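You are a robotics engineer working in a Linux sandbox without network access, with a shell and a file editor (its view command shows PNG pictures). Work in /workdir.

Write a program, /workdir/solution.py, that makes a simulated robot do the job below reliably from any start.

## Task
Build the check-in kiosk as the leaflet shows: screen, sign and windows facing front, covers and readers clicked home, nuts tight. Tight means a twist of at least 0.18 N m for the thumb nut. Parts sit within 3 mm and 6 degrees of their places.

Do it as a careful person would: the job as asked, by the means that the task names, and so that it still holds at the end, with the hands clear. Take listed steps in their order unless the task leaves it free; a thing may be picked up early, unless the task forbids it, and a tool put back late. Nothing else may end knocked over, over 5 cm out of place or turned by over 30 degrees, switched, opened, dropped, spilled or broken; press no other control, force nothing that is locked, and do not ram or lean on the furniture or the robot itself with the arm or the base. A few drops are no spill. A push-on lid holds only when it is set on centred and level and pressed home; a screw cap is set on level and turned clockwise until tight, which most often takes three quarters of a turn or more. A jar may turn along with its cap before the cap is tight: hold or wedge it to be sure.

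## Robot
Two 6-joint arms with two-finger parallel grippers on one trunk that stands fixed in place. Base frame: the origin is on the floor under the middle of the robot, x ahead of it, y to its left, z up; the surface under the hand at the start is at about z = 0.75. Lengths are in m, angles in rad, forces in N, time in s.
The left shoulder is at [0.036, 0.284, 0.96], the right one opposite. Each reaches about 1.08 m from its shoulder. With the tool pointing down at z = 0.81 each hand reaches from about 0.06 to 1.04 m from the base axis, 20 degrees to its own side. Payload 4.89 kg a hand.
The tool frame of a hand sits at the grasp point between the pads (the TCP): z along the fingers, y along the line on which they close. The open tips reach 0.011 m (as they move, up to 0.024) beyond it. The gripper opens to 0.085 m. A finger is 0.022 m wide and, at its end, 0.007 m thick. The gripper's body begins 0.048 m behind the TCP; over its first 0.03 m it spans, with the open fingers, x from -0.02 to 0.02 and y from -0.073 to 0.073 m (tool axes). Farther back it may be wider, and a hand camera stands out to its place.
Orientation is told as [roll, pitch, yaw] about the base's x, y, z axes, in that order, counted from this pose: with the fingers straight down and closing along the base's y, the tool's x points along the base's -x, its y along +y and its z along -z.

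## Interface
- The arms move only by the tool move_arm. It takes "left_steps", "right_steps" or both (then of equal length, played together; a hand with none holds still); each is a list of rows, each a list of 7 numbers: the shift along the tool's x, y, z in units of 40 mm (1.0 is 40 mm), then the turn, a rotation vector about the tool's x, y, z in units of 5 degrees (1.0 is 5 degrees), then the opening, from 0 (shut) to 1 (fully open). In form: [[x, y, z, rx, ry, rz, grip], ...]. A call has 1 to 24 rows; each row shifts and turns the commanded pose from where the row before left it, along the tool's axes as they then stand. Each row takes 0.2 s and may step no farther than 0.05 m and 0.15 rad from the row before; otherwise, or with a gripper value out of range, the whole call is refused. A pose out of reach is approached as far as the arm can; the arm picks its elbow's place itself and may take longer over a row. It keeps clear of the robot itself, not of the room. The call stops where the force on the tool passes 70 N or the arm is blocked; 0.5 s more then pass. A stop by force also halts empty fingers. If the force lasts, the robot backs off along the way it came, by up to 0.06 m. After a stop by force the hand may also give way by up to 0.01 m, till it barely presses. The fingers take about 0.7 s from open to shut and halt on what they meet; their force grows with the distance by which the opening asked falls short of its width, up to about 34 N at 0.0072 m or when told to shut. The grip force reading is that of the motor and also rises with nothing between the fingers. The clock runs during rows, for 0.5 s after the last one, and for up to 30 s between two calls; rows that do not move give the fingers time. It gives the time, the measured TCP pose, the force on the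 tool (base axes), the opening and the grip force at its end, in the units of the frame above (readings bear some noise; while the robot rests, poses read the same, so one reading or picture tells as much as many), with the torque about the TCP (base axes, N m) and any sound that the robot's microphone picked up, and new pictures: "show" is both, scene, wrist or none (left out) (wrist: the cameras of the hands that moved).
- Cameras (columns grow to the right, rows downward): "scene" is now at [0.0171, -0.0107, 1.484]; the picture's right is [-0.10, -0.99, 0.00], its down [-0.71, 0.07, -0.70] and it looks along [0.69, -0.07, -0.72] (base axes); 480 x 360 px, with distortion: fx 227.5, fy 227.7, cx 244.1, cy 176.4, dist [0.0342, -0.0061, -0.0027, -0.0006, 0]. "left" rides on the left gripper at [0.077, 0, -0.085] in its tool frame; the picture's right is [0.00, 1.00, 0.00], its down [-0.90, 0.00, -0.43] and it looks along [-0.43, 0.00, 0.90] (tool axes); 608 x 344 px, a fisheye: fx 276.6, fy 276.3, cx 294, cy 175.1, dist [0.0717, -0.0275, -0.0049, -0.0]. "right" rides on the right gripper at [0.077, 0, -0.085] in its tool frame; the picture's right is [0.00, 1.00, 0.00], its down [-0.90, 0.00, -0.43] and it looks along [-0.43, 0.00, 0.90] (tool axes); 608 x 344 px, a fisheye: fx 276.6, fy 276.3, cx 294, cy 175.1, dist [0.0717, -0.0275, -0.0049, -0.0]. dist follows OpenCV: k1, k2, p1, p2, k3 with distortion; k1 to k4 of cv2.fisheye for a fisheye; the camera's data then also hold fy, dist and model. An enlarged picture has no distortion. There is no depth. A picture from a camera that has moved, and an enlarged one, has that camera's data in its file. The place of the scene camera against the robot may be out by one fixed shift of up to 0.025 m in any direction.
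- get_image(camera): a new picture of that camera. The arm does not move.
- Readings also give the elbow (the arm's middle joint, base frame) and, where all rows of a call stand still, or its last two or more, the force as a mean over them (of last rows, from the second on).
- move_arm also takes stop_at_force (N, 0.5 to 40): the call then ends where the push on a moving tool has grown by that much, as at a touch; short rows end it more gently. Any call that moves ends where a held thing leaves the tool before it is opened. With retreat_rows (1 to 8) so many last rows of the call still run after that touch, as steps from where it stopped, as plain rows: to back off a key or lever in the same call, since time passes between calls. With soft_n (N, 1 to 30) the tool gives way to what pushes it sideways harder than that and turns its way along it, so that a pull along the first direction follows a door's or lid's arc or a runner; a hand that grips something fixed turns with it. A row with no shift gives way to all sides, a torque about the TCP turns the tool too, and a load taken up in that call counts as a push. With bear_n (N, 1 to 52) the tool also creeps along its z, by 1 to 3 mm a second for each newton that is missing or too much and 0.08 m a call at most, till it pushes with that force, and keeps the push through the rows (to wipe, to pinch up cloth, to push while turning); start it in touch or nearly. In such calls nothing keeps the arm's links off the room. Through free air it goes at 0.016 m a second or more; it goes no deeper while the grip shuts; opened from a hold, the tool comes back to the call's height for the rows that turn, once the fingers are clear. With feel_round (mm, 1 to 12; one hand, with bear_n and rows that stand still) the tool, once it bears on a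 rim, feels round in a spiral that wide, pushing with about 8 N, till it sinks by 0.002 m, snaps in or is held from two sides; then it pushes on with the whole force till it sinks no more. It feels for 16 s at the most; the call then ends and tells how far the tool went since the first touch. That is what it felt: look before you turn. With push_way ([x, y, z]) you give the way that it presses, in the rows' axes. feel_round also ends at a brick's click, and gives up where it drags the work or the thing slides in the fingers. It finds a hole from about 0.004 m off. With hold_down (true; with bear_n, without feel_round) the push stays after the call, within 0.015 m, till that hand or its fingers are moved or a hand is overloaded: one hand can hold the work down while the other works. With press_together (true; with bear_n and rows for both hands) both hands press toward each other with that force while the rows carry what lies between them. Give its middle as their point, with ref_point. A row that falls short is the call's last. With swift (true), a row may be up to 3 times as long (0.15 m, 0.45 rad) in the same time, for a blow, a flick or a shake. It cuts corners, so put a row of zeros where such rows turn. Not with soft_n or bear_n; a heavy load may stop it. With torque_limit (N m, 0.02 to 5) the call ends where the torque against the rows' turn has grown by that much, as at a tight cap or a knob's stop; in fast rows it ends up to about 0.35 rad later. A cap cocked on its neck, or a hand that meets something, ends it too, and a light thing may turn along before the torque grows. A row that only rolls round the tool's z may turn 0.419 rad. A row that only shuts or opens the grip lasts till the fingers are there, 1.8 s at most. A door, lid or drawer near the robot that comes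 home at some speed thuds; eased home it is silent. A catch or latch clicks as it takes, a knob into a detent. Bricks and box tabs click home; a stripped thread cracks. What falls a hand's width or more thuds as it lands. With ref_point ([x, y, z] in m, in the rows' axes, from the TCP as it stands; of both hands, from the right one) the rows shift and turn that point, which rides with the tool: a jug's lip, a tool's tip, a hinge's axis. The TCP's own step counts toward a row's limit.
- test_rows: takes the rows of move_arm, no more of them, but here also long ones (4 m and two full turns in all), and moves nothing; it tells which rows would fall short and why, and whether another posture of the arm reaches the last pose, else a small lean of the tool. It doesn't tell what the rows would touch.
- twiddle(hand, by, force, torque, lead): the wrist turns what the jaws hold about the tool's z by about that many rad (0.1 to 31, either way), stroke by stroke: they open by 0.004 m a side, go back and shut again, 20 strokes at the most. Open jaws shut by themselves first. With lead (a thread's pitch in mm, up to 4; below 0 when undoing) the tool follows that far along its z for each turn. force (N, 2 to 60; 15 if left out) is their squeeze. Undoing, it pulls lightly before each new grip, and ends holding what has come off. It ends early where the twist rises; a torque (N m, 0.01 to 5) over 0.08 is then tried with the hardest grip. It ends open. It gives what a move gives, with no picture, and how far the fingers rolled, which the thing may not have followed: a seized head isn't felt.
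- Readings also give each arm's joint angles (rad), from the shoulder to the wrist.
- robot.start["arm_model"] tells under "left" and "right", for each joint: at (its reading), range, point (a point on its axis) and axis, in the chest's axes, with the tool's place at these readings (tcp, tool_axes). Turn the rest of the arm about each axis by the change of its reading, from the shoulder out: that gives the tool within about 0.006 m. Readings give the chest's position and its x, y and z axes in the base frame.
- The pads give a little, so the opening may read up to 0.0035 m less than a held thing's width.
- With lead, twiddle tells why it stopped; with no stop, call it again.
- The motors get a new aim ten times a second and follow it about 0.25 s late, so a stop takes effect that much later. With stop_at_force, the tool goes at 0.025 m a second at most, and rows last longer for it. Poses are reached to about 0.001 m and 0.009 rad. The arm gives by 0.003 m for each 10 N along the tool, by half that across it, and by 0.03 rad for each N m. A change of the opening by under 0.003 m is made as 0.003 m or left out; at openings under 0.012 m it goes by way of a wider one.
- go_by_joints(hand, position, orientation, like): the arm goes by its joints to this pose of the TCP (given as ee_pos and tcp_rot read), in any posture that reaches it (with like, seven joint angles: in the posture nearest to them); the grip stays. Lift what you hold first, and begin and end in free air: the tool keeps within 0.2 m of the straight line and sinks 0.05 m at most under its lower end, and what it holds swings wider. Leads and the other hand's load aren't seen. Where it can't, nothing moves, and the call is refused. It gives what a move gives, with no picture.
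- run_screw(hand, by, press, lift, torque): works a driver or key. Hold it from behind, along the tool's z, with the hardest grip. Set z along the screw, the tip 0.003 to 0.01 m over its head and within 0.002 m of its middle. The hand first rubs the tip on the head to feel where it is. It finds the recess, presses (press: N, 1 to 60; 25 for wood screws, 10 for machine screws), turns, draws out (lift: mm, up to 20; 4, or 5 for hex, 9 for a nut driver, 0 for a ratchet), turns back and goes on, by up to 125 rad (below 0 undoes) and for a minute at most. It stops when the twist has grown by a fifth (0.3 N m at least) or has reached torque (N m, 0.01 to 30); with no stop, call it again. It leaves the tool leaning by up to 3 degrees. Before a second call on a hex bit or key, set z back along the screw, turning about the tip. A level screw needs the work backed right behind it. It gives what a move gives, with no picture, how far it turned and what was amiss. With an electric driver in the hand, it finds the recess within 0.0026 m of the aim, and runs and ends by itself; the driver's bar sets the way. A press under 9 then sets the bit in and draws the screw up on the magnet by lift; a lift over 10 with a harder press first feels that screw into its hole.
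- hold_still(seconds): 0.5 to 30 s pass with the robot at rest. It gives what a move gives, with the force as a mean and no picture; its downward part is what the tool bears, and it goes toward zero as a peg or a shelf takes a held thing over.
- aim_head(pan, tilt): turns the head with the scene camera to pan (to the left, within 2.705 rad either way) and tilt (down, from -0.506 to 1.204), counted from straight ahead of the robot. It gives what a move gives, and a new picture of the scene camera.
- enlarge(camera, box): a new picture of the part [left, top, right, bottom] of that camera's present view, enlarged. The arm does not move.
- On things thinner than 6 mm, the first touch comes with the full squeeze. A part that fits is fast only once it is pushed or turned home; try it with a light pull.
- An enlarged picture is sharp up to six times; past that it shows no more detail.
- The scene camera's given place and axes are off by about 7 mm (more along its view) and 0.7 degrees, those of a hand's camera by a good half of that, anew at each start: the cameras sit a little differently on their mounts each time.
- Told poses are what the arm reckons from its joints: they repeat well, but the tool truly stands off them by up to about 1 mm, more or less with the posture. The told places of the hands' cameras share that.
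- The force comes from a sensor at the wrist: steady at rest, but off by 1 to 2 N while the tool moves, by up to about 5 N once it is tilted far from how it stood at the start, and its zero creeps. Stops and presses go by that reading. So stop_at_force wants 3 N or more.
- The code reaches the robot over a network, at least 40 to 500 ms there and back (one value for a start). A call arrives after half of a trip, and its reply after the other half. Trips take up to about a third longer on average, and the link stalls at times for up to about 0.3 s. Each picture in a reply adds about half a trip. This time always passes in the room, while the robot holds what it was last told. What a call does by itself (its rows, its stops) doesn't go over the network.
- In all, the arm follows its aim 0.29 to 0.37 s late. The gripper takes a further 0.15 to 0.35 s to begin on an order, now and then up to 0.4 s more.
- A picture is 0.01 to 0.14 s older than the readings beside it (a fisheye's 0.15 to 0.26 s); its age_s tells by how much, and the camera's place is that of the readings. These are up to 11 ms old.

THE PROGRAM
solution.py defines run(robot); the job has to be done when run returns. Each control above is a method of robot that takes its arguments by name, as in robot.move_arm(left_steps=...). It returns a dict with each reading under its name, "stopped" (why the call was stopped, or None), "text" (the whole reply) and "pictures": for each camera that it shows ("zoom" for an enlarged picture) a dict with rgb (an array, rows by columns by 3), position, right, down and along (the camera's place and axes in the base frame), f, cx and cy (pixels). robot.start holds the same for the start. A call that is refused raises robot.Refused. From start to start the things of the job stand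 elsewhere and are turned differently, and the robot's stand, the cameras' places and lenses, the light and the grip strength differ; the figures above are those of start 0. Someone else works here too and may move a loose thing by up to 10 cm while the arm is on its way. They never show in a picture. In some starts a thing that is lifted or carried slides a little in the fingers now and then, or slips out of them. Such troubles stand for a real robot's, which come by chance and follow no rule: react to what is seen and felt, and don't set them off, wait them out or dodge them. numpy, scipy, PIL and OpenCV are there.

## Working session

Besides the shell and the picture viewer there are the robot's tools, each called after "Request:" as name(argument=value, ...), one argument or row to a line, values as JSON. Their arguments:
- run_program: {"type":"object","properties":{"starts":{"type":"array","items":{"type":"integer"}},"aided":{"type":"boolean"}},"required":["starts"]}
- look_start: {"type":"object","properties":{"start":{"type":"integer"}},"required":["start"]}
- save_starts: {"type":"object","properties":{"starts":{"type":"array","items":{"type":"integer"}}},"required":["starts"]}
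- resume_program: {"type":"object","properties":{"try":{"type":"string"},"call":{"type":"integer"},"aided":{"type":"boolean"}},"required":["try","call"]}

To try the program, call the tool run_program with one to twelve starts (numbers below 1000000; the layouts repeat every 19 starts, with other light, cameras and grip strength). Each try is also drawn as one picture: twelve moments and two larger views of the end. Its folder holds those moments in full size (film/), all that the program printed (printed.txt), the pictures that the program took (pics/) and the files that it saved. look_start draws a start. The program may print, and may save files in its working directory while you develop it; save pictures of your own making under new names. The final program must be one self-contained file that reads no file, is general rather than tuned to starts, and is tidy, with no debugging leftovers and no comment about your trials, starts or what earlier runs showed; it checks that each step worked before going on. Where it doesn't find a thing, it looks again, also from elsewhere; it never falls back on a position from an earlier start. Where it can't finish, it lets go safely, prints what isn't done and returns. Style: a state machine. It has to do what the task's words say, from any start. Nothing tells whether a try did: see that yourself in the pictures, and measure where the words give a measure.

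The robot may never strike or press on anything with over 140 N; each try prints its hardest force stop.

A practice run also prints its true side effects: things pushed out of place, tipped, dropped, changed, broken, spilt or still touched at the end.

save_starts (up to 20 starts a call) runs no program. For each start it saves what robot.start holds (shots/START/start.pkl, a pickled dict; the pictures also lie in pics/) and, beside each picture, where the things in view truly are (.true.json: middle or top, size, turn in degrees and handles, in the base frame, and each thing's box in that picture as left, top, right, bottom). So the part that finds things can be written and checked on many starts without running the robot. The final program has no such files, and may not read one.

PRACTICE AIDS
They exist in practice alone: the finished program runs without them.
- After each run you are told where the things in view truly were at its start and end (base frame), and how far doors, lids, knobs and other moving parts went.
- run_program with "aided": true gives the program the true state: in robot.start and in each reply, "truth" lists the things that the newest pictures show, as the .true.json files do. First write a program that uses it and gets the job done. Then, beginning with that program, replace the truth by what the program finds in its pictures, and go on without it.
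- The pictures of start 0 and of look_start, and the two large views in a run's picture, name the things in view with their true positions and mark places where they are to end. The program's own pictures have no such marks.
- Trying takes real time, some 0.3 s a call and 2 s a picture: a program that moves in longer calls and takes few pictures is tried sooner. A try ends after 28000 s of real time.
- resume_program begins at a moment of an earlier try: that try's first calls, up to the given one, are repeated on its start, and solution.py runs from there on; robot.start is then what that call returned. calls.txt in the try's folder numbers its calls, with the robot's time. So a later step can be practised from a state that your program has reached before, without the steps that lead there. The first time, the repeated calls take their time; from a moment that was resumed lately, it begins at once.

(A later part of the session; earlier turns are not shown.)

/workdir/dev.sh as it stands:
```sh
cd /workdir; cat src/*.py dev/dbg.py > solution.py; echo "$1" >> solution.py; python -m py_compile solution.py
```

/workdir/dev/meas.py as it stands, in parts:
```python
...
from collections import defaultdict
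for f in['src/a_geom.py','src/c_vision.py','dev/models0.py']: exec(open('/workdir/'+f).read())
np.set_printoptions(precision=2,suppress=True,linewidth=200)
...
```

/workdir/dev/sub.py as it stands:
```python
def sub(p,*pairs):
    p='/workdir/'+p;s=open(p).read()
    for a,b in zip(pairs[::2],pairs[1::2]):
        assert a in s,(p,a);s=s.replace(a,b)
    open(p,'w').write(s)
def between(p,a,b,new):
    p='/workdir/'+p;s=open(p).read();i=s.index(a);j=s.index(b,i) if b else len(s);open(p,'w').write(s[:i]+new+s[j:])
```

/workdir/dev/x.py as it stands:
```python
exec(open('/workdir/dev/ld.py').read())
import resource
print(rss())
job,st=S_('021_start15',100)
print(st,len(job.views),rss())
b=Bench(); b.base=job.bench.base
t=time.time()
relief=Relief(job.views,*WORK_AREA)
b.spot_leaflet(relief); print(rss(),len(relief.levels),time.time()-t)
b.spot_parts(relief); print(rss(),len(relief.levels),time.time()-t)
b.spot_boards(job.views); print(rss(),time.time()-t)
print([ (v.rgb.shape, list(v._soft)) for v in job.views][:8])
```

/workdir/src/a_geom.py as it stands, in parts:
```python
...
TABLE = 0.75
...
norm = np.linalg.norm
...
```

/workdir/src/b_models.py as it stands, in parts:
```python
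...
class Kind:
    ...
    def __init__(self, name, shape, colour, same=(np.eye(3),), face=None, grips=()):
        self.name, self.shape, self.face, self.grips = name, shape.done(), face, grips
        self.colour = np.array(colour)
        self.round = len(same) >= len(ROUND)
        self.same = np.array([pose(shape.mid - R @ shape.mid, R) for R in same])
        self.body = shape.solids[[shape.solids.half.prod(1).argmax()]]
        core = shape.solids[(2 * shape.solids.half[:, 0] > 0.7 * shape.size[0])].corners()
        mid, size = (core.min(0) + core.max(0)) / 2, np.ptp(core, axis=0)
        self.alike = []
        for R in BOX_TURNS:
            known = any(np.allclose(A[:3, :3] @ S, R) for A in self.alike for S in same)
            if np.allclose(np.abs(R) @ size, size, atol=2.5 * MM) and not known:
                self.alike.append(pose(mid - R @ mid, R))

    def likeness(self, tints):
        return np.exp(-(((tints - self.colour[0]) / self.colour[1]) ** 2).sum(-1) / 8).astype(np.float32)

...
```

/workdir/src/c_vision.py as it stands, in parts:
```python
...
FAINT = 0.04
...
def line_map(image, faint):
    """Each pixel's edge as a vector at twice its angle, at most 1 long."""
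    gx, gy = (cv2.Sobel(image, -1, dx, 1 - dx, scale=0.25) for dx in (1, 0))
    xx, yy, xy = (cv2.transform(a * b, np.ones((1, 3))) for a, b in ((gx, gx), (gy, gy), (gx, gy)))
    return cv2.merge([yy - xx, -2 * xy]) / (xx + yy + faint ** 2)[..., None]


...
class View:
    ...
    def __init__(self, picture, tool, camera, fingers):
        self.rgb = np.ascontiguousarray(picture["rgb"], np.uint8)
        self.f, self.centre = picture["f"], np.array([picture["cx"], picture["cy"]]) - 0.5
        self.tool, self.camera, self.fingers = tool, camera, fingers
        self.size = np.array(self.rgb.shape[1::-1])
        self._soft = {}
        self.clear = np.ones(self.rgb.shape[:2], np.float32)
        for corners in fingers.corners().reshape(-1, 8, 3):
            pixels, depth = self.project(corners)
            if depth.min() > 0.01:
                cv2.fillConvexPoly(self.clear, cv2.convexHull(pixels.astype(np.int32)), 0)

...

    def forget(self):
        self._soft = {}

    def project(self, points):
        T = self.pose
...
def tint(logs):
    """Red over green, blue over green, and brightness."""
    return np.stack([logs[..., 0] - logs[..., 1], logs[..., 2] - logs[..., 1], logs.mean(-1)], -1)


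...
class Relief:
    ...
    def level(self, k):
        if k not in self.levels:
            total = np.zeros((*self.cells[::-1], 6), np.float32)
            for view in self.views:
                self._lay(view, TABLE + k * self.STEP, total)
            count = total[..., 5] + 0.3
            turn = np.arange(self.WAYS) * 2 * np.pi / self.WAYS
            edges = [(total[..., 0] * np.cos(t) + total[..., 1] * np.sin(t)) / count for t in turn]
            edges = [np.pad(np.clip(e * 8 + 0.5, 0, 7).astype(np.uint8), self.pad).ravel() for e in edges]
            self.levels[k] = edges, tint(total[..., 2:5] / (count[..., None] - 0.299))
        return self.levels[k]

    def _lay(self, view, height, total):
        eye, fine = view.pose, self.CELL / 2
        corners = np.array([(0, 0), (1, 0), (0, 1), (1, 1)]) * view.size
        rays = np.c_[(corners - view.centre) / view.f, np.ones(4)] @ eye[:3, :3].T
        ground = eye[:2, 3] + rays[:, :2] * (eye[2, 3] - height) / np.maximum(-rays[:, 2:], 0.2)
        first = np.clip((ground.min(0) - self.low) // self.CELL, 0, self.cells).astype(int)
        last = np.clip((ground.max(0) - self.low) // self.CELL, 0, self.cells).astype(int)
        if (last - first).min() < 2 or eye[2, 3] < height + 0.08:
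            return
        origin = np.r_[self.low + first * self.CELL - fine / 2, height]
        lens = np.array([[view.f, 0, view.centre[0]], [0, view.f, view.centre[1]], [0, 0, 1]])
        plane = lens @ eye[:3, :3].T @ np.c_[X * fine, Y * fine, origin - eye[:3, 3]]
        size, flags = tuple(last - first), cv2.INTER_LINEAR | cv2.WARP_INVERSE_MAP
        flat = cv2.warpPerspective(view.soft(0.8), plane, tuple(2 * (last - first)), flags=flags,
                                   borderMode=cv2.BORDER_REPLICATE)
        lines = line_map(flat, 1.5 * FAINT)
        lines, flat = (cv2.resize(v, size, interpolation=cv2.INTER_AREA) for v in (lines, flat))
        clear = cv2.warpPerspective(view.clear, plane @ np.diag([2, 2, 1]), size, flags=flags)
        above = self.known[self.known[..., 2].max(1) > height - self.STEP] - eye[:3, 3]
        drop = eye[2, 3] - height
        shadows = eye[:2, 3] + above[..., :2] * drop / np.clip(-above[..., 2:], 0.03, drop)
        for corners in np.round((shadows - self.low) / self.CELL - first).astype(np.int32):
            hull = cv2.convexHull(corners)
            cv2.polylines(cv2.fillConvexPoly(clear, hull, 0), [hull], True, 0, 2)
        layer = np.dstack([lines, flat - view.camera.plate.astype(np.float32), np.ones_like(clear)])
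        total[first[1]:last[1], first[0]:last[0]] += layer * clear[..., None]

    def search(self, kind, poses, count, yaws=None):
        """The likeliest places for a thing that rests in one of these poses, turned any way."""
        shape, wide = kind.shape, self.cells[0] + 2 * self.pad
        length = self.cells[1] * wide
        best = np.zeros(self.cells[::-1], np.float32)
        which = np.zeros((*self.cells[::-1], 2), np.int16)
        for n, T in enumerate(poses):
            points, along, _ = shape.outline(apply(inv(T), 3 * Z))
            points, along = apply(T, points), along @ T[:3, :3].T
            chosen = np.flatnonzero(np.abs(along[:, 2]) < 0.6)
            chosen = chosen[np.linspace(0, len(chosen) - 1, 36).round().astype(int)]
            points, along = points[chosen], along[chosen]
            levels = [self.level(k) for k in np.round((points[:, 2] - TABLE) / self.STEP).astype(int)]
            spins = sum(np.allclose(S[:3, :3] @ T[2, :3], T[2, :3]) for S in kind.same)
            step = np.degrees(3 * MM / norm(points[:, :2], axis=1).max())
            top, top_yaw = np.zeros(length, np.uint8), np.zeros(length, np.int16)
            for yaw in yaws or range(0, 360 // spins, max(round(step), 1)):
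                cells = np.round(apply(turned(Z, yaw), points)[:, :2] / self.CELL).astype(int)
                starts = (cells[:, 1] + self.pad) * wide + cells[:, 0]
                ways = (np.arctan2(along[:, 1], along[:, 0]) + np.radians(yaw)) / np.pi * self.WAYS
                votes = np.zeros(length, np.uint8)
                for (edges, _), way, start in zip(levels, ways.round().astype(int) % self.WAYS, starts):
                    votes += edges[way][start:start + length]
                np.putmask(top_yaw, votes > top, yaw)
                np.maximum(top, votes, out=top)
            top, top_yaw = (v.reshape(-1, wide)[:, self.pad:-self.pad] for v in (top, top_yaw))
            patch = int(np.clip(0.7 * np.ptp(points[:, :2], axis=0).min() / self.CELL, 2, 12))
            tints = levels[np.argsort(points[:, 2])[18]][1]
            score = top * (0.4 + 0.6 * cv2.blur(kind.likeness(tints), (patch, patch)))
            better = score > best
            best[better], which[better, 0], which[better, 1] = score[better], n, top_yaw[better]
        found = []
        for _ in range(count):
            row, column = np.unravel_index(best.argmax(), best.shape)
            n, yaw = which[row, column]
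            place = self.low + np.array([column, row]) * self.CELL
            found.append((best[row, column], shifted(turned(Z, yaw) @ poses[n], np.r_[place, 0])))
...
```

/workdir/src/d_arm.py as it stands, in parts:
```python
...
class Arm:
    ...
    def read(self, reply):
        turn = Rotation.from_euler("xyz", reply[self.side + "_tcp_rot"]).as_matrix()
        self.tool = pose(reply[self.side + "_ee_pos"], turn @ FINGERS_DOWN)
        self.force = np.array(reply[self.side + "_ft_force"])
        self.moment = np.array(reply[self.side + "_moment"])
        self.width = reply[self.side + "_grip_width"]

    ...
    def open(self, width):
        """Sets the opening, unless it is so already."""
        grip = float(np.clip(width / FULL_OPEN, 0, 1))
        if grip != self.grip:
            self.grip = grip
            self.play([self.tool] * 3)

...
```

```bash
cd /workdir && python - <<'E'
exec(open('dev/sub.py').read())
sub('src/c_vision.py',
"self.clear = np.ones(self.rgb.shape[:2], np.float32)","self.clear = np.ones(self.rgb.shape[:2], np.uint8)",
'''    def forget(self):
        self._soft = {}

''','',
'''            count = total[..., 5] + 0.3
            turn = np.arange(self.WAYS) * 2 * np.pi / self.WAYS
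            edges = [(total[..., 0] * np.cos(t) + total[..., 1] * np.sin(t)) / count for t in turn]
            edges = [np.pad(np.clip(e * 8 + 0.5, 0, 7).astype(np.uint8), self.pad).ravel() for e in edges]
            self.levels[k] = edges, tint(total[..., 2:5] / (count[..., None] - 0.299))
        return self.levels[k]
''','''            lines = [np.round(127 * total[..., i] / (total[..., 5] + 0.3)).astype(np.int8) for i in (0, 1)]
            self.levels[k] = lines, tint(total[..., 2:5] / (total[..., 5:] + 0.001)).astype(np.float16)
        return self.levels[k]

    def edges(self, k, way):
        """How strong, from 0 to 7, the edges are that run one way at one level, padded and in one row."""
        (a, b), turn = self.level(k)[0], way * 2 * np.pi / self.WAYS
        strength = cv2.addWeighted(a, np.cos(turn) / 16, b, np.sin(turn) / 16, 0)
        return np.pad(np.clip(strength, 0, 7).view(np.uint8), self.pad).ravel()
''',
'''        length = self.cells[1] * wide
''','''        length, edges = self.cells[1] * wide, functools.lru_cache(100)(self.edges)
''',
'''            levels = [self.level(k) for k in np.round((points[:, 2] - TABLE) / self.STEP).astype(int)]
''','''            levels = np.round((points[:, 2] - TABLE) / self.STEP).astype(int)
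''',
'''                for (edges, _), way, start in zip(levels, ways.round().astype(int) % self.WAYS, starts):
                    votes += edges[way][start:start + length]
''','''                for k, way, start in zip(levels, ways.round().astype(int) % self.WAYS, starts):
                    votes += edges(k, way)[start:start + length]
''',
'''            tints = levels[np.argsort(points[:, 2])[18]][1]
''','''            tints = self.level(np.sort(levels)[18])[1].astype(np.float32)
''',
"self.colour = np.array(colour)" if False else "lines = line_map(flat, 1.5 * FAINT)","lines = line_map(flat, 1.5 * FAINT)",
)
sub('src/b_models.py',"self.colour = np.array(colour)","self.colour = np.array(colour, np.float32)",
"return np.exp(-(((tints - self.colour[0]) / self.colour[1]) ** 2).sum(-1) / 8).astype(np.float32)","return np.exp(-(((tints - self.colour[0]) / self.colour[1]) ** 2).sum(-1) / 8)")
E
cat >> dev/x.py <<'E'
for a in job.bench.loose:
    print(a.kind.name, min(norm(a.middle-t.middle) for t in b.loose if t.kind is a.kind).round(4),end='; ')
E
OMP_NUM_THREADS=1 python dev/x.py; sed -n '/^542 NEXT/,/^611 NEXT/p;/^643 NEXT/,/^743 NEXT/p' runs/021_start15/log.txt | grep -v '^    #' | cut -c1-150
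```

```text
(83, 83)
State.NEXT 32 (133, 133)
(328, 299) 6 1.6199979782104492
(470, 445) 42 47.769105434417725
(470, 445) 48.92245268821716
[((608, 608, 3), [0]), ((608, 608, 3), [0]), ((608, 608, 3), [0]), ((608, 608, 3), [0]), ((608, 608, 3), [0]), ((608, 608, 3), [0]), ((608, 608, 3), [0]), ((608, 608, 3), [0])]
post 0.0; post 0.0; tablet 0.0; sign 0.0; ballast cover 0.0; rail 0.0; sill 0.0; printer cover 0.0; blue reader 0.0; stylus 0.0; power pack 0.0; orange reader 0.0; label roll 0.0; thumb nut 0.0; thumb nut 0.0; stylus holder 0.0; ballast block 0.0; ballast block 0.0; 542 NEXT ==== orange reader t=1788 real=1702 cpu=184
542 LOOK [-1.2 -1.4 -0.4] [-1.3  1.3  1.3]
549 PLAN right cost 0.4 w 30 tilt 0 0 final False
549 APPROACH [ 0.2  0.1 -0. ] [ 0.  -0.  -0.4]
552 GRASP 
556 CARRY 
    follow 0.48>0.84/89 [-2.  -0.4  1.6] [-0.1 -3.4 -0.1] kiosk 0.00/0
557 LAY_DOWN 
562 LOOK [-3.  -0.1  1.3] [ 0.3 -0.1  1. ]
567 PLAN right cost 2.8 w 30 tilt 45 45 final False
567 APPROACH [ 0.1 -0.   0. ] [-0.   0.   0.1]
570 GRASP 
574 CARRY 
    follow 0.53>0.77/44 [-0.4 -0.1 -0.2] [-0.   0.2 -0. ] kiosk 0.00/0
575 LAY_DOWN 
580 LOOK [-0.9 -0.1 -0.4] [-0.   0.1  0.1]
587 PLAN right cost 0.4 w 30 tilt 7 7 final True
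587 APPROACH [ 0.1 -0.  -0.1] [ 0.  -0.  -0.1]
590 GRASP 
594 CARRY 
    follow 0.71>0.81/92 0.50>0.72/126 [-0.9 -0.3 -0. ] [ 0.  -1.2 -0.1] kiosk 0.76/485 0.69/324
    follow 0.80>0.84/78 0.66>0.69/124 [ 0.2 -0.1  0.1] [ 0.  -0.3  0. ] kiosk 0.73/134 0.67/318
595 ALIGN  base [-1.  -0.1  0.5] [ 0.   0.  -0.1]
603 ENTER 
604 PRESS 
606 RELEASE 
    in_place True [-0.1 -0.1 -0.3] [-0.4 -0.5 -0.4]
608 CHECK  base [-0.6  0.1  0.3] [-0.  -0.   0.2]
611 NEXT ==== blue reader t=1980 real=1820 cpu=201
643 NEXT ==== printer cover t=2062 real=1874 cpu=206
643 LOOK [ 1.1 -1.   0.2] [-1.1 -1.4  0.8]
650 PLAN right cost 0.5 w 51 tilt 7 7 final True
650 APPROACH [ 0.2 -0.1 -0.2] [ 0.   0.  -0.2]
653 GRASP 
657 CARRY 
658 CARRY 
658 SEARCH found [ 0.761 -0.271  0.775] up [ 0.998 -0.027  0.049]
675 LOOK [ 0.  -1.   0.6] [-2.9 -1.3  1. ]
681 PLAN right cost 0.3 w 51 tilt 0 0 final False
681 APPROACH [-0.  -0.1  0.1] [-0.   0.  -0.1]
684 GRASP 
688 CARRY 
    follow 0.72>0.84/99 [-0.6 -0.3  0.4] [-0.   0.4  0.1] kiosk 0.00/0
690 LAY_DOWN 
695 LOOK [-0.7 -0.1 -0.2] [ 0.1 -0.1  0.4]
700 PLAN right cost 2.6 w 51 tilt 44 45 final False
700 APPROACH [ 0.  -0.1 -0.1] [-0.   0.  -0.1]
703 GRASP 
707 CARRY 
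    follow 0.56>0.92/76 [-1.2 -0.3  0.5] [ 0.1 -0.1 -0.2] kiosk 0.00/0
708 LAY_DOWN 
713 LOOK [ 0.1  0.5 -0.2] [-0.   0.   0.2]
718 PLAN right cost 0.5 w 51 tilt 7 7 final True
718 APPROACH [ 0.2  0.1 -0.1] [ 0.   0.  -0.2]
721 GRASP 
725 CARRY 
    follow 0.74>0.78/177 0.73>0.74/209 [-0.  -0.4  0. ] [-0.1  0.3 -0.1] kiosk 0.70/480 0.63/644
    follow 0.82>0.87/177 0.71>0.70/205 [0.1 0.  0.2] [-0.   0.4 -0. ] kiosk 0.65/172 0.64/615
727 ALIGN  base [ 0.9 -0.1 -0.7] [-0. -0.  0.]
735 ENTER 
736 PRESS 
738 RELEASE 
    in_place True [-0.   0.4 -0.4] [-0.4  0.3  0.1]
740 CHECK  base [ 0.1 -0.1  0.2] [-0.  0.  0.]
743 NEXT ==== stylus t=2332 real=2057 cpu=243
```

```bash
cd /workdir && ./dev.sh ''; (nohup sh -c 'while true; do echo $(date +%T) $(free -m | sed -n 2p | cut -c20-); sleep 30; done' > /tmp/mem.log 2>&1 &)
```

```text
(no output)
```

Request:
run_program(
  starts=[4,5,6,8,9,11],
  aided=true,
)

```text
start 4: the program ran to its end; ended at 1807 s after 695 calls; force stops 0; side effects: none; picture: runs/022_start4/film.png
truly, at the start (base frame, m): kiosk base middle [0.723, -0.002, 0.772], turned 92.0 degrees; ballast block middle [0.562, -0.059, 0.765], turned -22.0 degrees; ballast block middle [0.762, -0.412, 0.774], turned -21.0 degrees; power pack middle [0.628, -0.415, 0.774], turned 135.0 degrees; frame post middle [0.765, 0.408, 0.845], turned -90.0 degrees; frame post middle [0.765, 0.216, 0.845], turned -90.0 degrees; tablet sill middle [0.65, 0.312, 0.767], turned -90.0 degrees; check-in tablet middle [0.83, 0.312, 0.811], turned -90.0 degrees; frame rail middle [0.703, 0.312, 0.769], turned -90.0 degrees; header sign middle [0.765, 0.312, 0.782], turned -90.0 degrees; label roll middle [0.543, -0.126, 0.764], turned -44.0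 degrees; stylus holder middle [0.795, -0.352, 0.779], turned 35.0 degrees; stylus middle [0.817, -0.237, 0.806], turned -90.0 degrees; ballast cover middle [0.585, 0.312, 0.777], turned -90.0 degrees; thumb nut middle [0.577, -0.285, 0.766], turned -178.0 degrees; thumb nut middle [0.593, -0.352, 0.766], turned -90.0 degrees
truly, at the end (base frame, m): kiosk base middle [0.723, -0.002, 0.772], turned 92.0 degrees; ballast block middle [0.658, -0.075, 0.779], turned 92.0 degrees; ballast block middle [0.653, 0.066, 0.779], turned 92.0 degrees; frame post middle [0.72, 0.09, 0.85], turned 91.0 degrees; frame post middle [0.727, -0.093, 0.85], turned -88.0 degrees; tablet sill middle [0.723, -0.001, 0.8], turned 92.0 degrees; check-in tablet middle [0.723, -0.002, 0.86], turned 92.0 degrees; frame rail middle [0.723, -0.002, 0.924], turned 93.0 degrees; header sign middle [0.723, -0.002, 0.949], turned 92.0 degrees; label roll middle [0.794, -0.093, 0.783], turned 137.0 degrees; stylus holder middle [0.785, 0.101, 0.784], turned -88.0 degrees; stylus middle [0.785, 0.101, 0.815], turned -79.0 degrees; ballast cover middle [0.655, -0.004, 0.782], turned 92.0 degrees; thumb nut middle [0.727, -0.093, 0.933], turned 143.0 degrees; thumb nut middle [0.72, 0.09, 0.933], turned -86.0 degrees; printer cover middle [0.793, -0.093, 0.784], turned 92.0 degrees
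['693  FI']
['299 OFF sill [ 0.8  0.7 -1.1] tilt 0/5', '302 OFF sill [ 0.9  0.7 -0.5] tilt 0/4', '393 OFF thumb nut [ 2.8 -0.6 -1.2] tilt 0/2']
END t=1807 real=1229 cpu=156

start 5: the program ran to its end; ended at 1361 s after 651 calls; force stops 0; side effects: none; picture: runs/022_start5/film.png
truly, at the start (base frame, m): kiosk base middle [0.676, -0.044, 0.772], turned -91.0 degrees; ballast block middle [0.524, -0.084, 0.765], turned -35.0 degrees; ballast block middle [0.487, -0.228, 0.769], turned -85.0 degrees; power pack middle [0.591, -0.516, 0.769], turned -110.0 degrees; frame post middle [0.715, 0.358, 0.845], turned -90.0 degrees; frame post middle [0.715, 0.166, 0.845], turned -90.0 degrees; tablet sill middle [0.585, 0.231, 0.767], turned 92.0 degrees; check-in tablet middle [0.78, 0.262, 0.811], turned -90.0 degrees; frame rail middle [0.649, 0.234, 0.769], turned 82.0 degrees; header sign middle [0.715, 0.262, 0.782], turned -90.0 degrees; label roll middle [0.649, -0.525, 0.764], turned -105.0 degrees; stylus holder middle [0.732, -0.218, 0.77], turned 40.0 degrees; stylus middle [0.767, -0.287, 0.806], turned -90.0 degrees; ballast cover middle [0.535, 0.262, 0.777], turned -90.0 degrees; thumb nut middle [0.543, -0.322, 0.766], turned -90.0 degrees; thumb nut middle [0.533, -0.384, 0.766], turned -60.0 degrees
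truly, at the end (base frame, m): kiosk base middle [0.676, -0.044, 0.772], turned -91.0 degrees; ballast block middle [0.746, 0.024, 0.779], turned 89.0 degrees; ballast block middle [0.743, -0.116, 0.779], turned 88.0 degrees; power pack middle [0.745, -0.046, 0.779], turned -92.0 degrees; frame post middle [0.674, -0.136, 0.85], turned 89.0 degrees; frame post middle [0.679, 0.049, 0.85], turned -92.0 degrees; tablet sill middle [0.677, -0.044, 0.8], turned 88.0 degrees; check-in tablet middle [0.78, 0.262, 0.82], turned -90.0 degrees; frame rail middle [0.649, 0.234, 0.769], turned 83.0 degrees; header sign middle [0.715, 0.262, 0.782], turned -90.0 degrees; label roll middle [0.649, -0.525, 0.764], turned -105.0 degrees; stylus holder middle [0.732, -0.218, 0.77], turned 40.0 degrees; stylus middle [0.767, -0.287, 0.806], turned -90.0 degrees; ballast cover middle [0.744, -0.046, 0.782], turned -91.0 degrees; thumb nut middle [0.543, -0.322, 0.766], turned -90.0 degrees; thumb nut middle [0.533, -0.384, 0.766], turned -60.0 degrees
Not done: tablet, rail, thumb nut, thumb nut, sign, stylus holder, label roll, orange reader, blue reader, printer cover, stylus
['102 power pack LO PL AP LO SE LO PL AP GR CA AL EN PR RE CH ', '338 tablet LO PL AP GR CA AL EN PR BA AL EN PR BA AL EN PR BA CA LA LO PL LO PL AP GR CA AL EN PR BA AL EN PR BA AL EN BA CA LA LO SE LO SE SE SE SE GI FI']
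['110 MOVED power pack [0.508, -0.541, 0.765] from [0.591, -0.516, 0.769]', '384 OFF tablet [ 0.1 -1.2 -5.2] tilt 9/13', '399 OFF tablet [-2.9 -1.  -0.3] tilt 0/15', '438 OFF tablet [  5.2  -0.7 -31.9] tilt 8/45', '441 OFF tablet [  7.3  -0.4 -20.5] tilt 9/37', '451 OFF tablet [  7.   -0.5 -10.3] tilt 8/28', '454 OFF tablet [ 0.9 -0.9 -0.5] tilt 12/22', '463 OFF tablet [ 1.1 -1.1 -0.6] tilt 0/9']
END t=1360 real=1048 cpu=262

start 6: the program ran to its end; ended at 1776 s after 702 calls; force stops 0; side effects: none; picture: runs/022_start6/film.png
truly, at the start (base frame, m): kiosk base middle [0.58, -0.104, 0.772], turned -85.0 degrees; ballast block middle [0.6, -0.479, 0.774], turned 153.0 degrees; ballast block middle [0.573, -0.548, 0.771], turned 120.0 degrees; power pack middle [0.406, -0.511, 0.774], turned -9.0 degrees; frame post middle [0.615, 0.308, 0.845], turned -90.0 degrees; frame post middle [0.615, 0.116, 0.845], turned -90.0 degrees; tablet sill middle [0.51, 0.181, 0.767], turned 85.0 degrees; check-in tablet middle [0.68, 0.212, 0.811], turned -90.0 degrees; frame rail middle [0.553, 0.212, 0.769], turned -90.0 degrees; header sign middle [0.615, 0.212, 0.782], turned -90.0 degrees; label roll middle [0.527, -0.612, 0.764], turned -54.0 degrees; stylus holder middle [0.706, -0.341, 0.779], turned -65.0 degrees; stylus middle [0.672, -0.338, 0.806], turned -91.0 degrees; ballast cover middle [0.435, 0.212, 0.777], turned -90.0 degrees; thumb nut middle [0.447, -0.367, 0.766], turned -91.0 degrees; thumb nut middle [0.448, -0.458, 0.766], turned 5.0 degrees
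truly, at the end (base frame, m): kiosk base middle [0.58, -0.104, 0.772], turned -85.0 degrees; ballast block middle [0.642, -0.029, 0.779], turned -86.0 degrees; ballast block middle [0.654, -0.168, 0.779], turned -85.0 degrees; power pack middle [0.648, -0.098, 0.779], turned 95.0 degrees; frame post middle [0.588, -0.195, 0.85], turned 94.0 degrees; frame post middle [0.572, -0.012, 0.85], turned -85.0 degrees; tablet sill middle [0.58, -0.103, 0.8], turned 95.0 degrees; check-in tablet middle [0.58, -0.104, 0.86], turned -85.0 degrees; frame rail middle [0.58, -0.104, 0.924], turned -85.0 degrees; header sign middle [0.58, -0.105, 0.949], turned -85.0 degrees; label roll middle [0.507, -0.015, 0.783], turned -17.0 degrees; stylus holder middle [0.523, -0.209, 0.784], turned 94.0 degrees; stylus middle [0.523, -0.209, 0.815], turned 57.0 degrees; ballast cover middle [0.648, -0.098, 0.782], turned -85.0 degrees; thumb nut middle [0.572, -0.012, 0.933], turned -62.0 degrees; thumb nut middle [0.588, -0.195, 0.933], turned 0.0 degrees
['193 ballast cover LO PL AP GR LO SE LO PL AP GR CA AL EN PR RE CH ', '700  FI']
['201 MOVED ballast cover [0.458, 0.191, 0.777] from [0.435, 0.212, 0.777]']
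END t=1776 real=1209 cpu=162

start 8: the program ran to its end; ended at 1477 s after 706 calls; force stops 0; side effects: none; picture: runs/022_start8/film.png
truly, at the start (base frame, m): kiosk base middle [0.615, -0.027, 0.772], turned 25.0 degrees; ballast block middle [0.592, -0.219, 0.77], turned 78.0 degrees; ballast block middle [0.436, -0.211, 0.765], turned 163.0 degrees; power pack middle [0.461, -0.458, 0.774], turned -165.0 degrees; frame post middle [0.665, 0.358, 0.845], turned -90.0 degrees; frame post middle [0.665, 0.166, 0.845], turned -90.0 degrees; tablet sill middle [0.557, 0.288, 0.767], turned -97.0 degrees; check-in tablet middle [0.73, 0.262, 0.811], turned -90.0 degrees; frame rail middle [0.603, 0.262, 0.769], turned -90.0 degrees; header sign middle [0.665, 0.262, 0.782], turned -90.0 degrees; label roll middle [0.566, -0.476, 0.773], turned -65.0 degrees; stylus holder middle [0.754, -0.225, 0.77], turned 152.0 degrees; stylus middle [0.717, -0.287, 0.806], turned -90.0 degrees; ballast cover middle [0.485, 0.262, 0.777], turned -90.0 degrees; thumb nut middle [0.493, -0.322, 0.766], turned -90.0 degrees; thumb nut middle [0.493, -0.402, 0.766], turned -90.0 degrees
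truly, at the end (base frame, m): kiosk base middle [0.615, -0.028, 0.772], turned 25.0 degrees; ballast block middle [0.649, 0.064, 0.779], turned 25.0 degrees; ballast block middle [0.523, 0.005, 0.779], turned -156.0 degrees; power pack middle [0.587, 0.035, 0.779], turned 25.0 degrees; frame post middle [0.697, 0.011, 0.85], turned -155.0 degrees; frame post middle [0.512, -0.064, 0.853], turned 17.0 degrees; tablet sill middle [0.588, -0.039, 0.79], turned -163.0 degrees; check-in tablet middle [0.605, -0.03, 0.848], turned 23.0 degrees; frame rail middle [0.611, -0.027, 0.927], turned 23.0 degrees; header sign middle [0.665, 0.262, 0.782], turned -90.0 degrees; label roll middle [0.566, -0.476, 0.773], turned -65.0 degrees; stylus holder middle [0.754, -0.225, 0.77], turned 152.0 degrees; stylus middle [0.717, -0.287, 0.806], turned -90.0 degrees; ballast cover middle [0.586, 0.034, 0.782], turned 25.0 degrees; thumb nut middle [0.529, -0.062, 0.938], turned 108.0 degrees; thumb nut middle [0.493, -0.402, 0.766], turned -90.0 degrees
Not done: thumb nut, thumb nut, sign, stylus holder, label roll, orange reader, blue reader, printer cover, stylus
['161 ballast block LO PL AP GR CA AL EN BA AL EN PR RE CH ', '320 tablet LO PL AP GR CA AL EN PR BA AL EN PR RE CH ', '367 rail LO PL AP GR CA SE LO PL AP LO SE LO PL AP GR CA AL EN PR RE CH ', '449 thumb nut LO PL AP GR CA AL EN TI CH LO PL AP GR LO PL AP GR CA AL EN TI CH LO SE SE SE SE SE GI FI']
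['354 OFF tablet [-5.6  0.4 -2.8] tilt 9/15', '496 MOVED frame post [0.517, -0.073, 0.851] from [0.531, -0.066, 0.85]', '496 MOVED tablet sill [0.588, -0.034, 0.79] from [0.615, -0.027, 0.8]', '496 MOVED check-in tablet [0.608, -0.03, 0.847] from [0.616, -0.027, 0.86]', '509 MOVED frame post [0.509, -0.074, 0.883] from [0.697, 0.01, 0.85]', '509 MOVED tablet sill [0.574, -0.044, 0.802] from [0.588, -0.034, 0.79]', '509 MOVED check-in tablet [0.601, -0.033, 0.856] from [0.608, -0.03, 0.847]', '509 MOVED frame rail [0.612, -0.027, 0.943] from [0.615, -0.027, 0.926]', '512 MOVED frame post [0.512, -0.075, 0.869] from [0.696, 0.01, 0.85]', '512 MOVED tablet sill [0.582, -0.042, 0.795] from [0.574, -0.044, 0.802]', '512 MOVED check-in tablet [0.603, -0.033, 0.852] from [0.601, -0.033, 0.856]', '512 MOVED frame rail [0.611, -0.029, 0.937] from [0.612, -0.027, 0.943]']
END t=1476 real=1054 cpu=197

start 9: the program ran to its end; ended at 1728 s after 695 calls; force stops 0; side effects: none; picture: runs/022_start9/film.png
truly, at the start (base frame, m): kiosk base middle [0.707, -0.161, 0.772], turned -102.0 degrees; ballast block middle [0.522, -0.152, 0.765], turned 51.0 degrees; ballast block middle [0.651, -0.665, 0.765], turned 15.0 degrees; power pack middle [0.476, -0.457, 0.765], turned 98.0 degrees; frame post middle [0.715, 0.258, 0.845], turned -90.0 degrees; frame post middle [0.715, 0.066, 0.845], turned -90.0 degrees; tablet sill middle [0.6, 0.162, 0.767], turned -90.0 degrees; check-in tablet middle [0.78, 0.162, 0.811], turned -90.0 degrees; frame rail middle [0.653, 0.162, 0.769], turned -90.0 degrees; header sign middle [0.715, 0.162, 0.782], turned -90.0 degrees; label roll middle [0.485, -0.376, 0.764], turned -107.0 degrees; stylus holder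 middle [0.786, -0.421, 0.779], turned -57.0 degrees; stylus middle [0.767, -0.387, 0.806], turned -90.0 degrees; ballast cover middle [0.535, 0.162, 0.777], turned -90.0 degrees; thumb nut middle [0.543, -0.422, 0.766], turned -90.0 degrees; thumb nut middle [0.543, -0.502, 0.766], turned -90.0 degrees
truly, at the end (base frame, m): kiosk base middle [0.707, -0.161, 0.772], turned -102.0 degrees; ballast block middle [0.788, -0.107, 0.779], turned 78.0 degrees; ballast block middle [0.759, -0.244, 0.779], turned 78.0 degrees; power pack middle [0.773, -0.175, 0.779], turned -102.0 degrees; frame post middle [0.687, -0.251, 0.85], turned -102.0 degrees; frame post middle [0.726, -0.071, 0.85], turned -103.0 degrees; tablet sill middle [0.707, -0.161, 0.8], turned 78.0 degrees; check-in tablet middle [0.706, -0.161, 0.86], turned -102.0 degrees; frame rail middle [0.708, -0.161, 0.924], turned -102.0 degrees; header sign middle [0.708, -0.161, 0.949], turned -102.0 degrees; label roll middle [0.662, -0.054, 0.783], turned -119.0 degrees; stylus holder middle [0.621, -0.244, 0.784], turned 168.0 degrees; stylus middle [0.62, -0.243, 0.816], turned 33.0 degrees; ballast cover middle [0.773, -0.176, 0.782], turned -102.0 degrees; thumb nut middle [0.726, -0.071, 0.933], turned -111.0 degrees; thumb nut middle [0.687, -0.251, 0.933], turned 119.0 degrees
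['694  FI']
[]
END t=1728 real=1168 cpu=151

start 11: the program ran to its end; ended at 2416 s after 932 calls; force stops 0; side effects: none; picture: runs/022_start11/film.png
truly, at the start (base frame, m): kiosk base middle [0.678, -0.115, 0.772], turned 5.0 degrees; ballast block middle [0.512, -0.314, 0.774], turned 60.0 degrees; ballast block middle [0.578, -0.553, 0.765], turned 15.0 degrees; power pack middle [0.491, -0.526, 0.771], turned 2.0 degrees; frame post middle [0.715, 0.308, 0.845], turned -90.0 degrees; frame post middle [0.715, 0.116, 0.845], turned -90.0 degrees; tablet sill middle [0.6, 0.212, 0.767], turned -90.0 degrees; check-in tablet middle [0.78, 0.212, 0.811], turned -90.0 degrees; frame rail middle [0.653, 0.212, 0.769], turned -90.0 degrees; header sign middle [0.715, 0.212, 0.782], turned -90.0 degrees; label roll middle [0.61, -0.486, 0.773], turned -163.0 degrees; stylus holder middle [0.843, -0.479, 0.761], turned -18.0 degrees; stylus middle [0.767, -0.337, 0.806], turned -90.0 degrees; ballast cover middle [0.535, 0.212, 0.777], turned -90.0 degrees; thumb nut middle [0.543, -0.372, 0.766], turned -90.0 degrees; thumb nut middle [0.543, -0.452, 0.766], turned -90.0 degrees
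truly, at the end (base frame, m): kiosk base middle [0.678, -0.115, 0.772], turned 5.0 degrees; ballast block middle [0.602, -0.052, 0.779], turned 5.0 degrees; ballast block middle [0.742, -0.041, 0.779], turned 5.0 degrees; power pack middle [0.672, -0.047, 0.779], turned -175.0 degrees; frame post middle [0.769, -0.107, 0.85], turned -176.0 degrees; frame post middle [0.586, -0.123, 0.85], turned 5.0 degrees; tablet sill middle [0.678, -0.115, 0.8], turned 5.0 degrees; check-in tablet middle [0.677, -0.115, 0.86], turned 5.0 degrees; frame rail middle [0.678, -0.116, 0.924], turned 5.0 degrees; header sign middle [0.678, -0.116, 0.949], turned 5.0 degrees; label roll middle [0.589, -0.189, 0.783], turned -49.0 degrees; stylus holder middle [0.783, -0.172, 0.784], turned 95.0 degrees; stylus middle [0.783, -0.171, 0.815], turned -168.0 degrees; ballast cover middle [0.672, -0.047, 0.782], turned 5.0 degrees; thumb nut middle [0.586, -0.123, 0.933], turned -96.0 degrees; thumb nut middle [0.769, -0.107, 0.933], turned -79.0 degrees
['371 thumb nut LO PL AP GR LO PL AP GR LO PL AP GR LO PL AP GR LO PL AP GR LO PL AP GR LO PL AP GR LO PL AP GR LO PL AP GR CA AL EN TI CH ', '493 thumb nut LO PL AP GR LO PL AP GR CA AL EN TI CH ', '569 stylus holder LO PL AP GR CA LA LO PL AP GR CA AL EN PR BA AL EN PR BA AL EN PR BA CA LA LO PL AP GR CA AL EN PR RE CH ', '931  FI']
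['615 OFF stylus holder [-1.2  0.1 -6.7] tilt 16/0', '625 OFF stylus holder [-2.8  0.2 -5.4] tilt 2/17', '628 OFF stylus holder [-2.8 -0.  -4.5] tilt 0/18', '638 OFF stylus holder [-2.8 -0.1 -4.1] tilt 0/17', '641 OFF stylus holder [-2.4  0.4 -4.2] tilt 0/18', '653 OFF stylus holder [-3.4  1.2 -5. ] tilt 89/108', '706 OFF label roll [-1.2  0.7  3.1] tilt 0/1']
END t=2416 real=1507 cpu=221
```

```bash
cd /workdir && sort -k3 -n /tmp/mem.log | tail -1; sed -n '/^338 NEXT/,/^470 /p' runs/022_start5/log.txt | cut -c1-190 | head -70
```

```text
16:42:53 4 3250 292 13 673 734
338 NEXT ==== tablet t=723 real=544 cpu=106
338 LOOK [-0.4 -2.7 -0.8] [ 0.2 -0.2  0.5]
343 PLAN left cost 0.2 w 9 tilt 0 0 final True
343 APPROACH [ 0.2  0.1 -0.5] [-0.  0.  0.]
346 GRASP 
350 CARRY 
    follow 0.63>0.79/47 0.41>0.53/219 [ 0.  -0.3  0.7] [-0.2 -0.  -0.2] kiosk 0.74/497 0.55/479
    follow 0.80>0.80/47 0.40>0.91/219 [ 0.4  1.4 -1.1] [-1.1  0.2 -0.3] kiosk 0.75/492 0.52/496
352 ALIGN  base [-0.1  0.3  0. ] [ 0.  -0.1  0.1]
    #361 move  h=104.5 F=[-0.1 -0.7  3.4] M=[0.28 0.04 0.07] w=8.7  
    #362 move bear_n=8,feel_round=3 h=96.6 F=[ 0.3 -1.5 -1.7] M=[-0.05  0.05  0.03] w=8.7 2 (left hand): it sank and bears again, or is held from two  
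360 ENTER 
    #363 move stop_at_force=8 h=94.0 F=[ 0.1 -2.1 -3.5] M=[-0.46  0.04  0.01] w=8.7 4 (left hand): TOUCH's line, as far along as the tool got 
    #364 move bear_n=8 h=91.8 F=[-0.5 -4.9  4.3] M=[0.09 0.   0.01] w=8.7  
    #365 move bear_n=22 h=75.1 F=[  0.  -16.3  10.3] M=[-0.09  0.08  0.04] w=8.7  
362 PRESS 
365 BACK_OUT 
    follow 0.43>0.82/42 0.21>0.60/219 [ 3.3  0.2 -0. ] [-0.3 10.4 -0.2] kiosk 0.76/491 0.56/483
    follow 0.79>0.80/43 0.46>0.92/218 [-0.9 -0.2 -1.5] [0.3 0.6 0.2] kiosk 0.75/507 0.52/495
367 ALIGN  base [0.1 0.2 0.1] [-0.  -0.1  0. ]
    #375 move  h=104.6 F=[-0.2 -0.6  3. ] M=[0.28 0.   0.04] w=8.7  
    #376 move bear_n=8,feel_round=3 h=98.2 F=[-0.2  0.4 -1.7] M=[-0.1  -0.05  0.02] w=8.7 2 (left hand): it sank and bears again, or is held from two  
374 ENTER 
    #377 move stop_at_force=8 h=93.8 F=[-0.5 -2.2 -2. ] M=[-0.34 -0.04  0.07] w=8.7 4 (left hand): TOUCH's line, as far along as the tool got 
    #378 move bear_n=8 h=91.6 F=[-1.  -4.4  5. ] M=[ 0.04 -0.06  0.06] w=8.7  
    #379 move bear_n=22 h=76.8 F=[ -0.3 -15.3  12.6] M=[-0.12  0.11  0.08] w=8.7  
376 PRESS 
379 BACK_OUT 
    follow 0.44>0.51/85 0.21>0.36/220 [ 3.8 -0.1  3. ] [ 0.2  9.4 -0.3] kiosk 0.68/555 0.55/485
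    384 OFF tablet [ 0.1 -1.2 -5.2] tilt 9/13
    follow 0.51>0.85/101 0.29>0.82/214 [-1.4 -0.  -4.6] [ 0.6  3.3 -0.8] kiosk 0.73/414 0.52/494
381 ALIGN  base [-0.6  0.2 -0.1] [-0.   0.1 -0.1]
    #389 move  h=104.1 F=[-1.1  1.2  3.3] M=[-0.39 -0.06  0.05] w=8.7  
    #390 move bear_n=8,feel_round=3 h=96.6 F=[-1.3  0.8 -1.8] M=[-0.08 -0.18  0.07] w=8.7 2 (left hand): it sank and bears again, or is held from two  
388 ENTER 
    #391 move stop_at_force=8 h=89.7 F=[-1.4  2.7 -2.6] M=[ 0.07 -0.12  0.06] w=8.7 5 (left hand): TOUCH's line, as far along as the tool got 
    #392 move bear_n=8 h=85.9 F=[-0.7  5.2  4.4] M=[-0.35 -0.13  0.13] w=8.7  
    #393 move bear_n=22 h=73.8 F=[-1.8 10.2 16.1] M=[-0.36  0.05  0.1 ] w=8.7  
390 PRESS 
393 BACK_OUT 
395 CARRY 
    follow 0.51>0.55/100 [-0.   0.3  0. ] [ 0.2 -0.  -0.2] kiosk 0.47/129
    399 OFF tablet [-2.9 -1.  -0.3] tilt 0/15
    #400 move stop_at_force=4 h=18.0 F=[ 0.1  0.7 -2.2] M=[-0.13 -0.04  0.02] w=8.7 8 (left hand): TOUCH's line, as far along as the tool got 
    #401 move stop_at_force=3 h=17.9 F=[-0.1  1.4 -2. ] M=[-0.08 -0.04  0.02] w=8.7 4 (left hand): TOUCH's line, as far along as the tool got 
398 LAY_DOWN 
403 LOOK [-1.7  0.  -0.3] [179.7   2.4   0.5]
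408 PLAN 
408 LOOK [ 0.2 -0.7 -1.7] [180.    3.2   0. ]
412 PLAN left cost 0.2 w 9 tilt 0 0 final True
412 APPROACH [ 0.4 -0.8 -2.2] [-0.   0.  -0.2]
415 GRASP 
419 CARRY 
    follow 0.63>0.84/47 0.26>0.92/223 [-11.5   1.2   4.1] [-1.1 -6.6 -0.6] kiosk 0.73/513 0.63/478
    follow 0.76>0.82/48 0.23>0.93/225 [-2.  -0.1 -0.9] [-0.1 -4.6  0.1] kiosk 0.78/432 0.65/487
421 ALIGN  base [ 0.6 -0.8  0.1] [-0.  -0.1 -0. ]
    #430 move  h=101.4 F=[1.3 4.5 3.3] M=[-0.38  0.13  0.08] w=8.7  
429 ENTER 
    #431 move stop_at_force=8 h=50.2 F=[1.1 6.1 1.5] M=[-0.31  0.15  0.05] w=8.7 16 (left hand): TOUCH's line, as far along as the tool got 
    #432 move bear_n=8 h=49.8 F=[1.9 9.1 4.9] M=[-0.52  0.16  0.09] w=8.7  
    #433 move bear_n=22 h=45.0 F=[ 0.3 12.4 17. ] M=[-1.77  0.22  0.  ] w=8.7  
430 PRESS 
433 BACK_OUT 
    follow 0.46>0.71/43 0.13>0.23/231 [-16.1   0.1  15.8] [ 0.  -8.5  0.1] kiosk 0.76/375 0.64/471
    438 OFF tablet [  5.2  -0.7 -31.9] tilt 8/45
    follow 0.57>0.63/42 0.13>0.25/229 [ -1.5  -0.3 -11.3] [-0.1 -9.3  0.3] kiosk 0.74/294 0.64/491
    441 OFF tablet [  7.3  -0.4 -20.5] tilt 9/37
435 ALIGN  base [ 0.5 -0.2 -0.2] [ 0.   0.1 -0.1]
    #443 move  h=102.7 F=[ 1.6 -0.4 -4.2] M=[0.11 0.21 0.14] w=8.7  
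442 ENTER 
```

```bash
cd /workdir && sed -n '/^320 NEXT/,/^367 /p;/^449 NEXT/,/^530 /p' runs/022_start8/log.txt | cut -c1-210 | head -90
```

```text
320 NEXT ==== tablet t=636 real=509 cpu=99
320 LOOK [ 0.2 -1.8 -0.2] [ 0.3 -0.8  0.7]
327 PLAN left cost 0.2 w 9 tilt 0 0 final True
327 APPROACH [-0.  0.  0.] [-0. -0. -0.]
330 GRASP 
334 CARRY 
    follow 0.65>0.74/47 0.58>0.90/169 [ 0.7  0.4 -0.2] [-0.6 -0.1 -0.3] kiosk 0.78/396 0.77/489
    follow 0.78>0.82/47 0.87>0.91/168 [ 0.3 -0.1  0.2] [-0.  -0.1  0.1] kiosk 0.80/374 0.76/519
336 ALIGN  base [ 0.3 -0.5  0. ] [-0.  0.  0.]
    #345 move  h=105.0 F=[0.8 1.2 4.1] M=[-0.26  0.34  0.04] w=8.8  
    #346 move bear_n=8,feel_round=3 h=98.5 F=[-0.6  1.3 -2.1] M=[-0.17 -0.1  -0.01] w=8.8 2 (left hand): it sank and bears again, or is held from two  
344 ENTER 
    #347 move stop_at_force=8 h=94.0 F=[ 1.4  2.1 -3.1] M=[-0.04 -0.25 -0.04] w=8.8 4 (left hand): TOUCH's line, as far along as the tool got 
    #348 move bear_n=8 h=90.6 F=[3.4 3.  5.5] M=[-0.32  0.21  0.  ] w=8.8  
    #349 move bear_n=22 h=76.5 F=[11.1  6.6 13.8] M=[-0.3  -0.03  0.02] w=8.8  
346 PRESS 
349 BACK_OUT 
    follow 0.37>0.54/47 0.17>0.29/173 [8.7 0.1 1.2] [0.  9.6 0.1] kiosk 0.78/369 0.77/491
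    354 OFF tablet [-5.6  0.4 -2.8] tilt 9/15
    follow 0.52>0.82/42 0.27>0.90/167 [-5.5 -0.3 -2.9] [-0.   4.9  0.1] kiosk 0.76/366 0.79/509
351 ALIGN  base [0.4 0.2 0. ] [ 0. -0.  0.]
    #359 move  h=102.7 F=[-1.1  1.4 -3.4] M=[-0.12 -0.12 -0.07] w=8.8  
358 ENTER 
    #360 move stop_at_force=8 h=9.2 F=[-2.1  0.9 -2.3] M=[ 0.05 -0.02 -0.14] w=9.2  
    #361 move stop_at_force=8 h=1.2 F=[-2.5  2.  -2.1] M=[-0.14 -0.03 -0.17] w=9.2  
    #362 move bear_n=8 h=-0.4 F=[-3.1  2.9  5.4] M=[-0.01  0.07 -0.22] w=9.2  
359 PRESS 
362 RELEASE 
    in_place True [0.3 0.  0.2] [ 0.2 -0.1 -0.2]
364 CHECK  base [-0.5 -0.2 -0.3] [-0.1 -0.  -0. ]
367 NEXT ==== rail t=732 real=569 cpu=105
449 NEXT ==== thumb nut t=910 real=688 cpu=148
449 LOOK [ 0.7  0.1 -1.2] [ 2.3 -3.8 34.6]
454 PLAN right cost 0.6 w 27 tilt 0 0 final True
454 APPROACH [ 0.   0.1 -0.1] [ 0.   0.  15.4]
457 GRASP 
461 CARRY 
    follow 0.67>0.73/56 0.35>0.54/59 [-0.5  0.2  0.4] [-0.1 -0.  -0. ] kiosk 0.75/434 0.81/97
    follow 0.76>0.78/56 0.53>0.54/54 [0.  0.1 0.1] [-0.1  0.  -0. ] kiosk 0.81/301 0.78/127
462 ALIGN  base [-0.5  0.5 -0.7] [-0.2 -0.1 -0.4]
    #472 move  h=6.9 F=[-0.2 -1.5 -0.1] M=[-0.1  -0.03 -0.02] w=27.5  
471 ENTER 
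    #473 twid by=31 h=8.3 F=[-0.7  0.2 -0.3] M=[-0.03 -0.03  0.08] w=84.8 the twist at the wrist rose to the torque asked for 
    #474 move  h=nan F=[-0.9  0.3 -0.6] M=[-0.03 -0.04  0.12] w=34.4  
    #475 move  h=nan F=[ 0.3 -0.6 -0.7] M=[0.1  0.08 0.  ] w=34.4  
472 TIGHTEN 
    in_place False [ 0.1 -0.2  5.8] [ 0.3  0.2 -0.2]
475 CHECK  base [-0.1  0.4 -0.3] [ 0.1  0.  -0. ]
    in_place False [-0.  -0.   5.8] [  0.1  -0.  -13.5]
478 LOOK [-0.2  0.2  0. ] [-0.2 -0.2 16.7]
483 PLAN right cost 0.5 w 27 tilt 0 0 final True
483 APPROACH [0.  0.1 0. ] [-0.   0.   4.2]
    #490 move stop_at_force=15 h=nan F=[ 5.5  1.4 -8.9] M=[0.13 0.04 0.  ] w=25.9 8 (right hand): TOUCH's line, as far along as the tool got 
    #491 move stop_at_force=4 h=nan F=[ 3.   0.3 -6.6] M=[0.18 0.03 0.  ] w=25.9 4 (right hand): TOUCH's line, as far along as the tool got 
486 GRASP 
    496 MOVED frame post [0.517, -0.073, 0.851] from [0.531, -0.066, 0.85]
    496 MOVED tablet sill [0.588, -0.034, 0.79] from [0.615, -0.027, 0.8]
    496 MOVED check-in tablet [0.608, -0.03, 0.847] from [0.616, -0.027, 0.86]
493 LOOK [ 2.6  0.1 -1.1] [-2.5 12.  22.6]
498 PLAN right cost 0.7 w 27 tilt 12 0 final True
498 APPROACH [-0.   0.1  0. ] [0.9 0.4 4.4]
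501 GRASP 
505 CARRY 
    509 MOVED frame post [0.509, -0.074, 0.883] from [0.697, 0.01, 0.85]
    509 MOVED tablet sill [0.574, -0.044, 0.802] from [0.588, -0.034, 0.79]
    509 MOVED check-in tablet [0.601, -0.033, 0.856] from [0.608, -0.03, 0.847]
    509 MOVED frame rail [0.612, -0.027, 0.943] from [0.615, -0.027, 0.926]
    follow 0.40>0.71/51 0.14>0.29/57 [-3.8  0.2  1.9] [-0.  16.7  0. ] kiosk 0.52/441 0.14/98
    512 MOVED frame post [0.512, -0.075, 0.869] from [0.696, 0.01, 0.85]
    512 MOVED tablet sill [0.582, -0.042, 0.795] from [0.574, -0.044, 0.802]
    512 MOVED check-in tablet [0.603, -0.033, 0.852] from [0.601, -0.033, 0.856]
    512 MOVED frame rail [0.611, -0.029, 0.937] from [0.612, -0.027, 0.943]
    follow 0.31>0.69/55 0.31>0.26/66 [-2.7  0.   3.3] [-0.  10.8  0. ] kiosk 0.60/318 0.22/127
    513 OFF thumb nut [ 4.3 -0.3 -4.8] tilt 11/13
506 ALIGN  base [-0.3  0.1  0. ] [-0.   0.  -0.1]
    #515 move  h=9.7 F=[12.9  5.4  1.6] M=[0.12 0.   0.08] w=25.9  
    #516 move bear_n=8,feel_round=3 h=3.6 F=[ 1.2 -0.2 -0.6] M=[0.07 0.12 0.07] w=25.9 2 (right hand): it sank and bears again, or is held from two 
514 ENTER 
    #517 move  h=2.9 F=[-0.2 -0.8  0.9] M=[0.06 0.07 0.05] w=37.3  
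    #518 move  h=2.9 F=[-0.4 -1.  -0.6] M=[ 0.15 -0.02  0.  ] w=37.3  
    #519 move  h=2.9 F=[-0.3 -0.7 -0.6] M=[ 0.15 -0.05  0.01] w=25.9  
    #520 twid by=31 h=9.5 F=[ 0.  -1.  -0.4] M=[0.16 0.05 0.  ] w=85.1  
    #521 twid by=31 h=17.6 F=[-0.2 -0.7 -0.2] M=[0.12 0.06 0.  ] w=0.0 the grip shut on nothing 
    #522 move  h=nan F=[ 0.3 -0.8 -0.4] M=[0.12 0.09 0.  ] w=34.7  
    #523 move  h=nan F=[ 0.5 -1.2 -0.9] M=[0.16 0.11 0.  ] w=34.7  
516 TIGHTEN 
    524 MOVED frame post [0.512, -0.064, 0.853] from [0.697, 0.011, 0.85]
    524 MOVED tablet sill [0.588, -0.039, 0.79] from [0.582, -0.042, 0.795]
    524 MOVED frame rail [0.611, -0.027, 0.927] from [0.611, -0.029, 0.937]
523 CHECK  base [-0.3 -0.5 -0.2] [0.1 0.  0. ]
```

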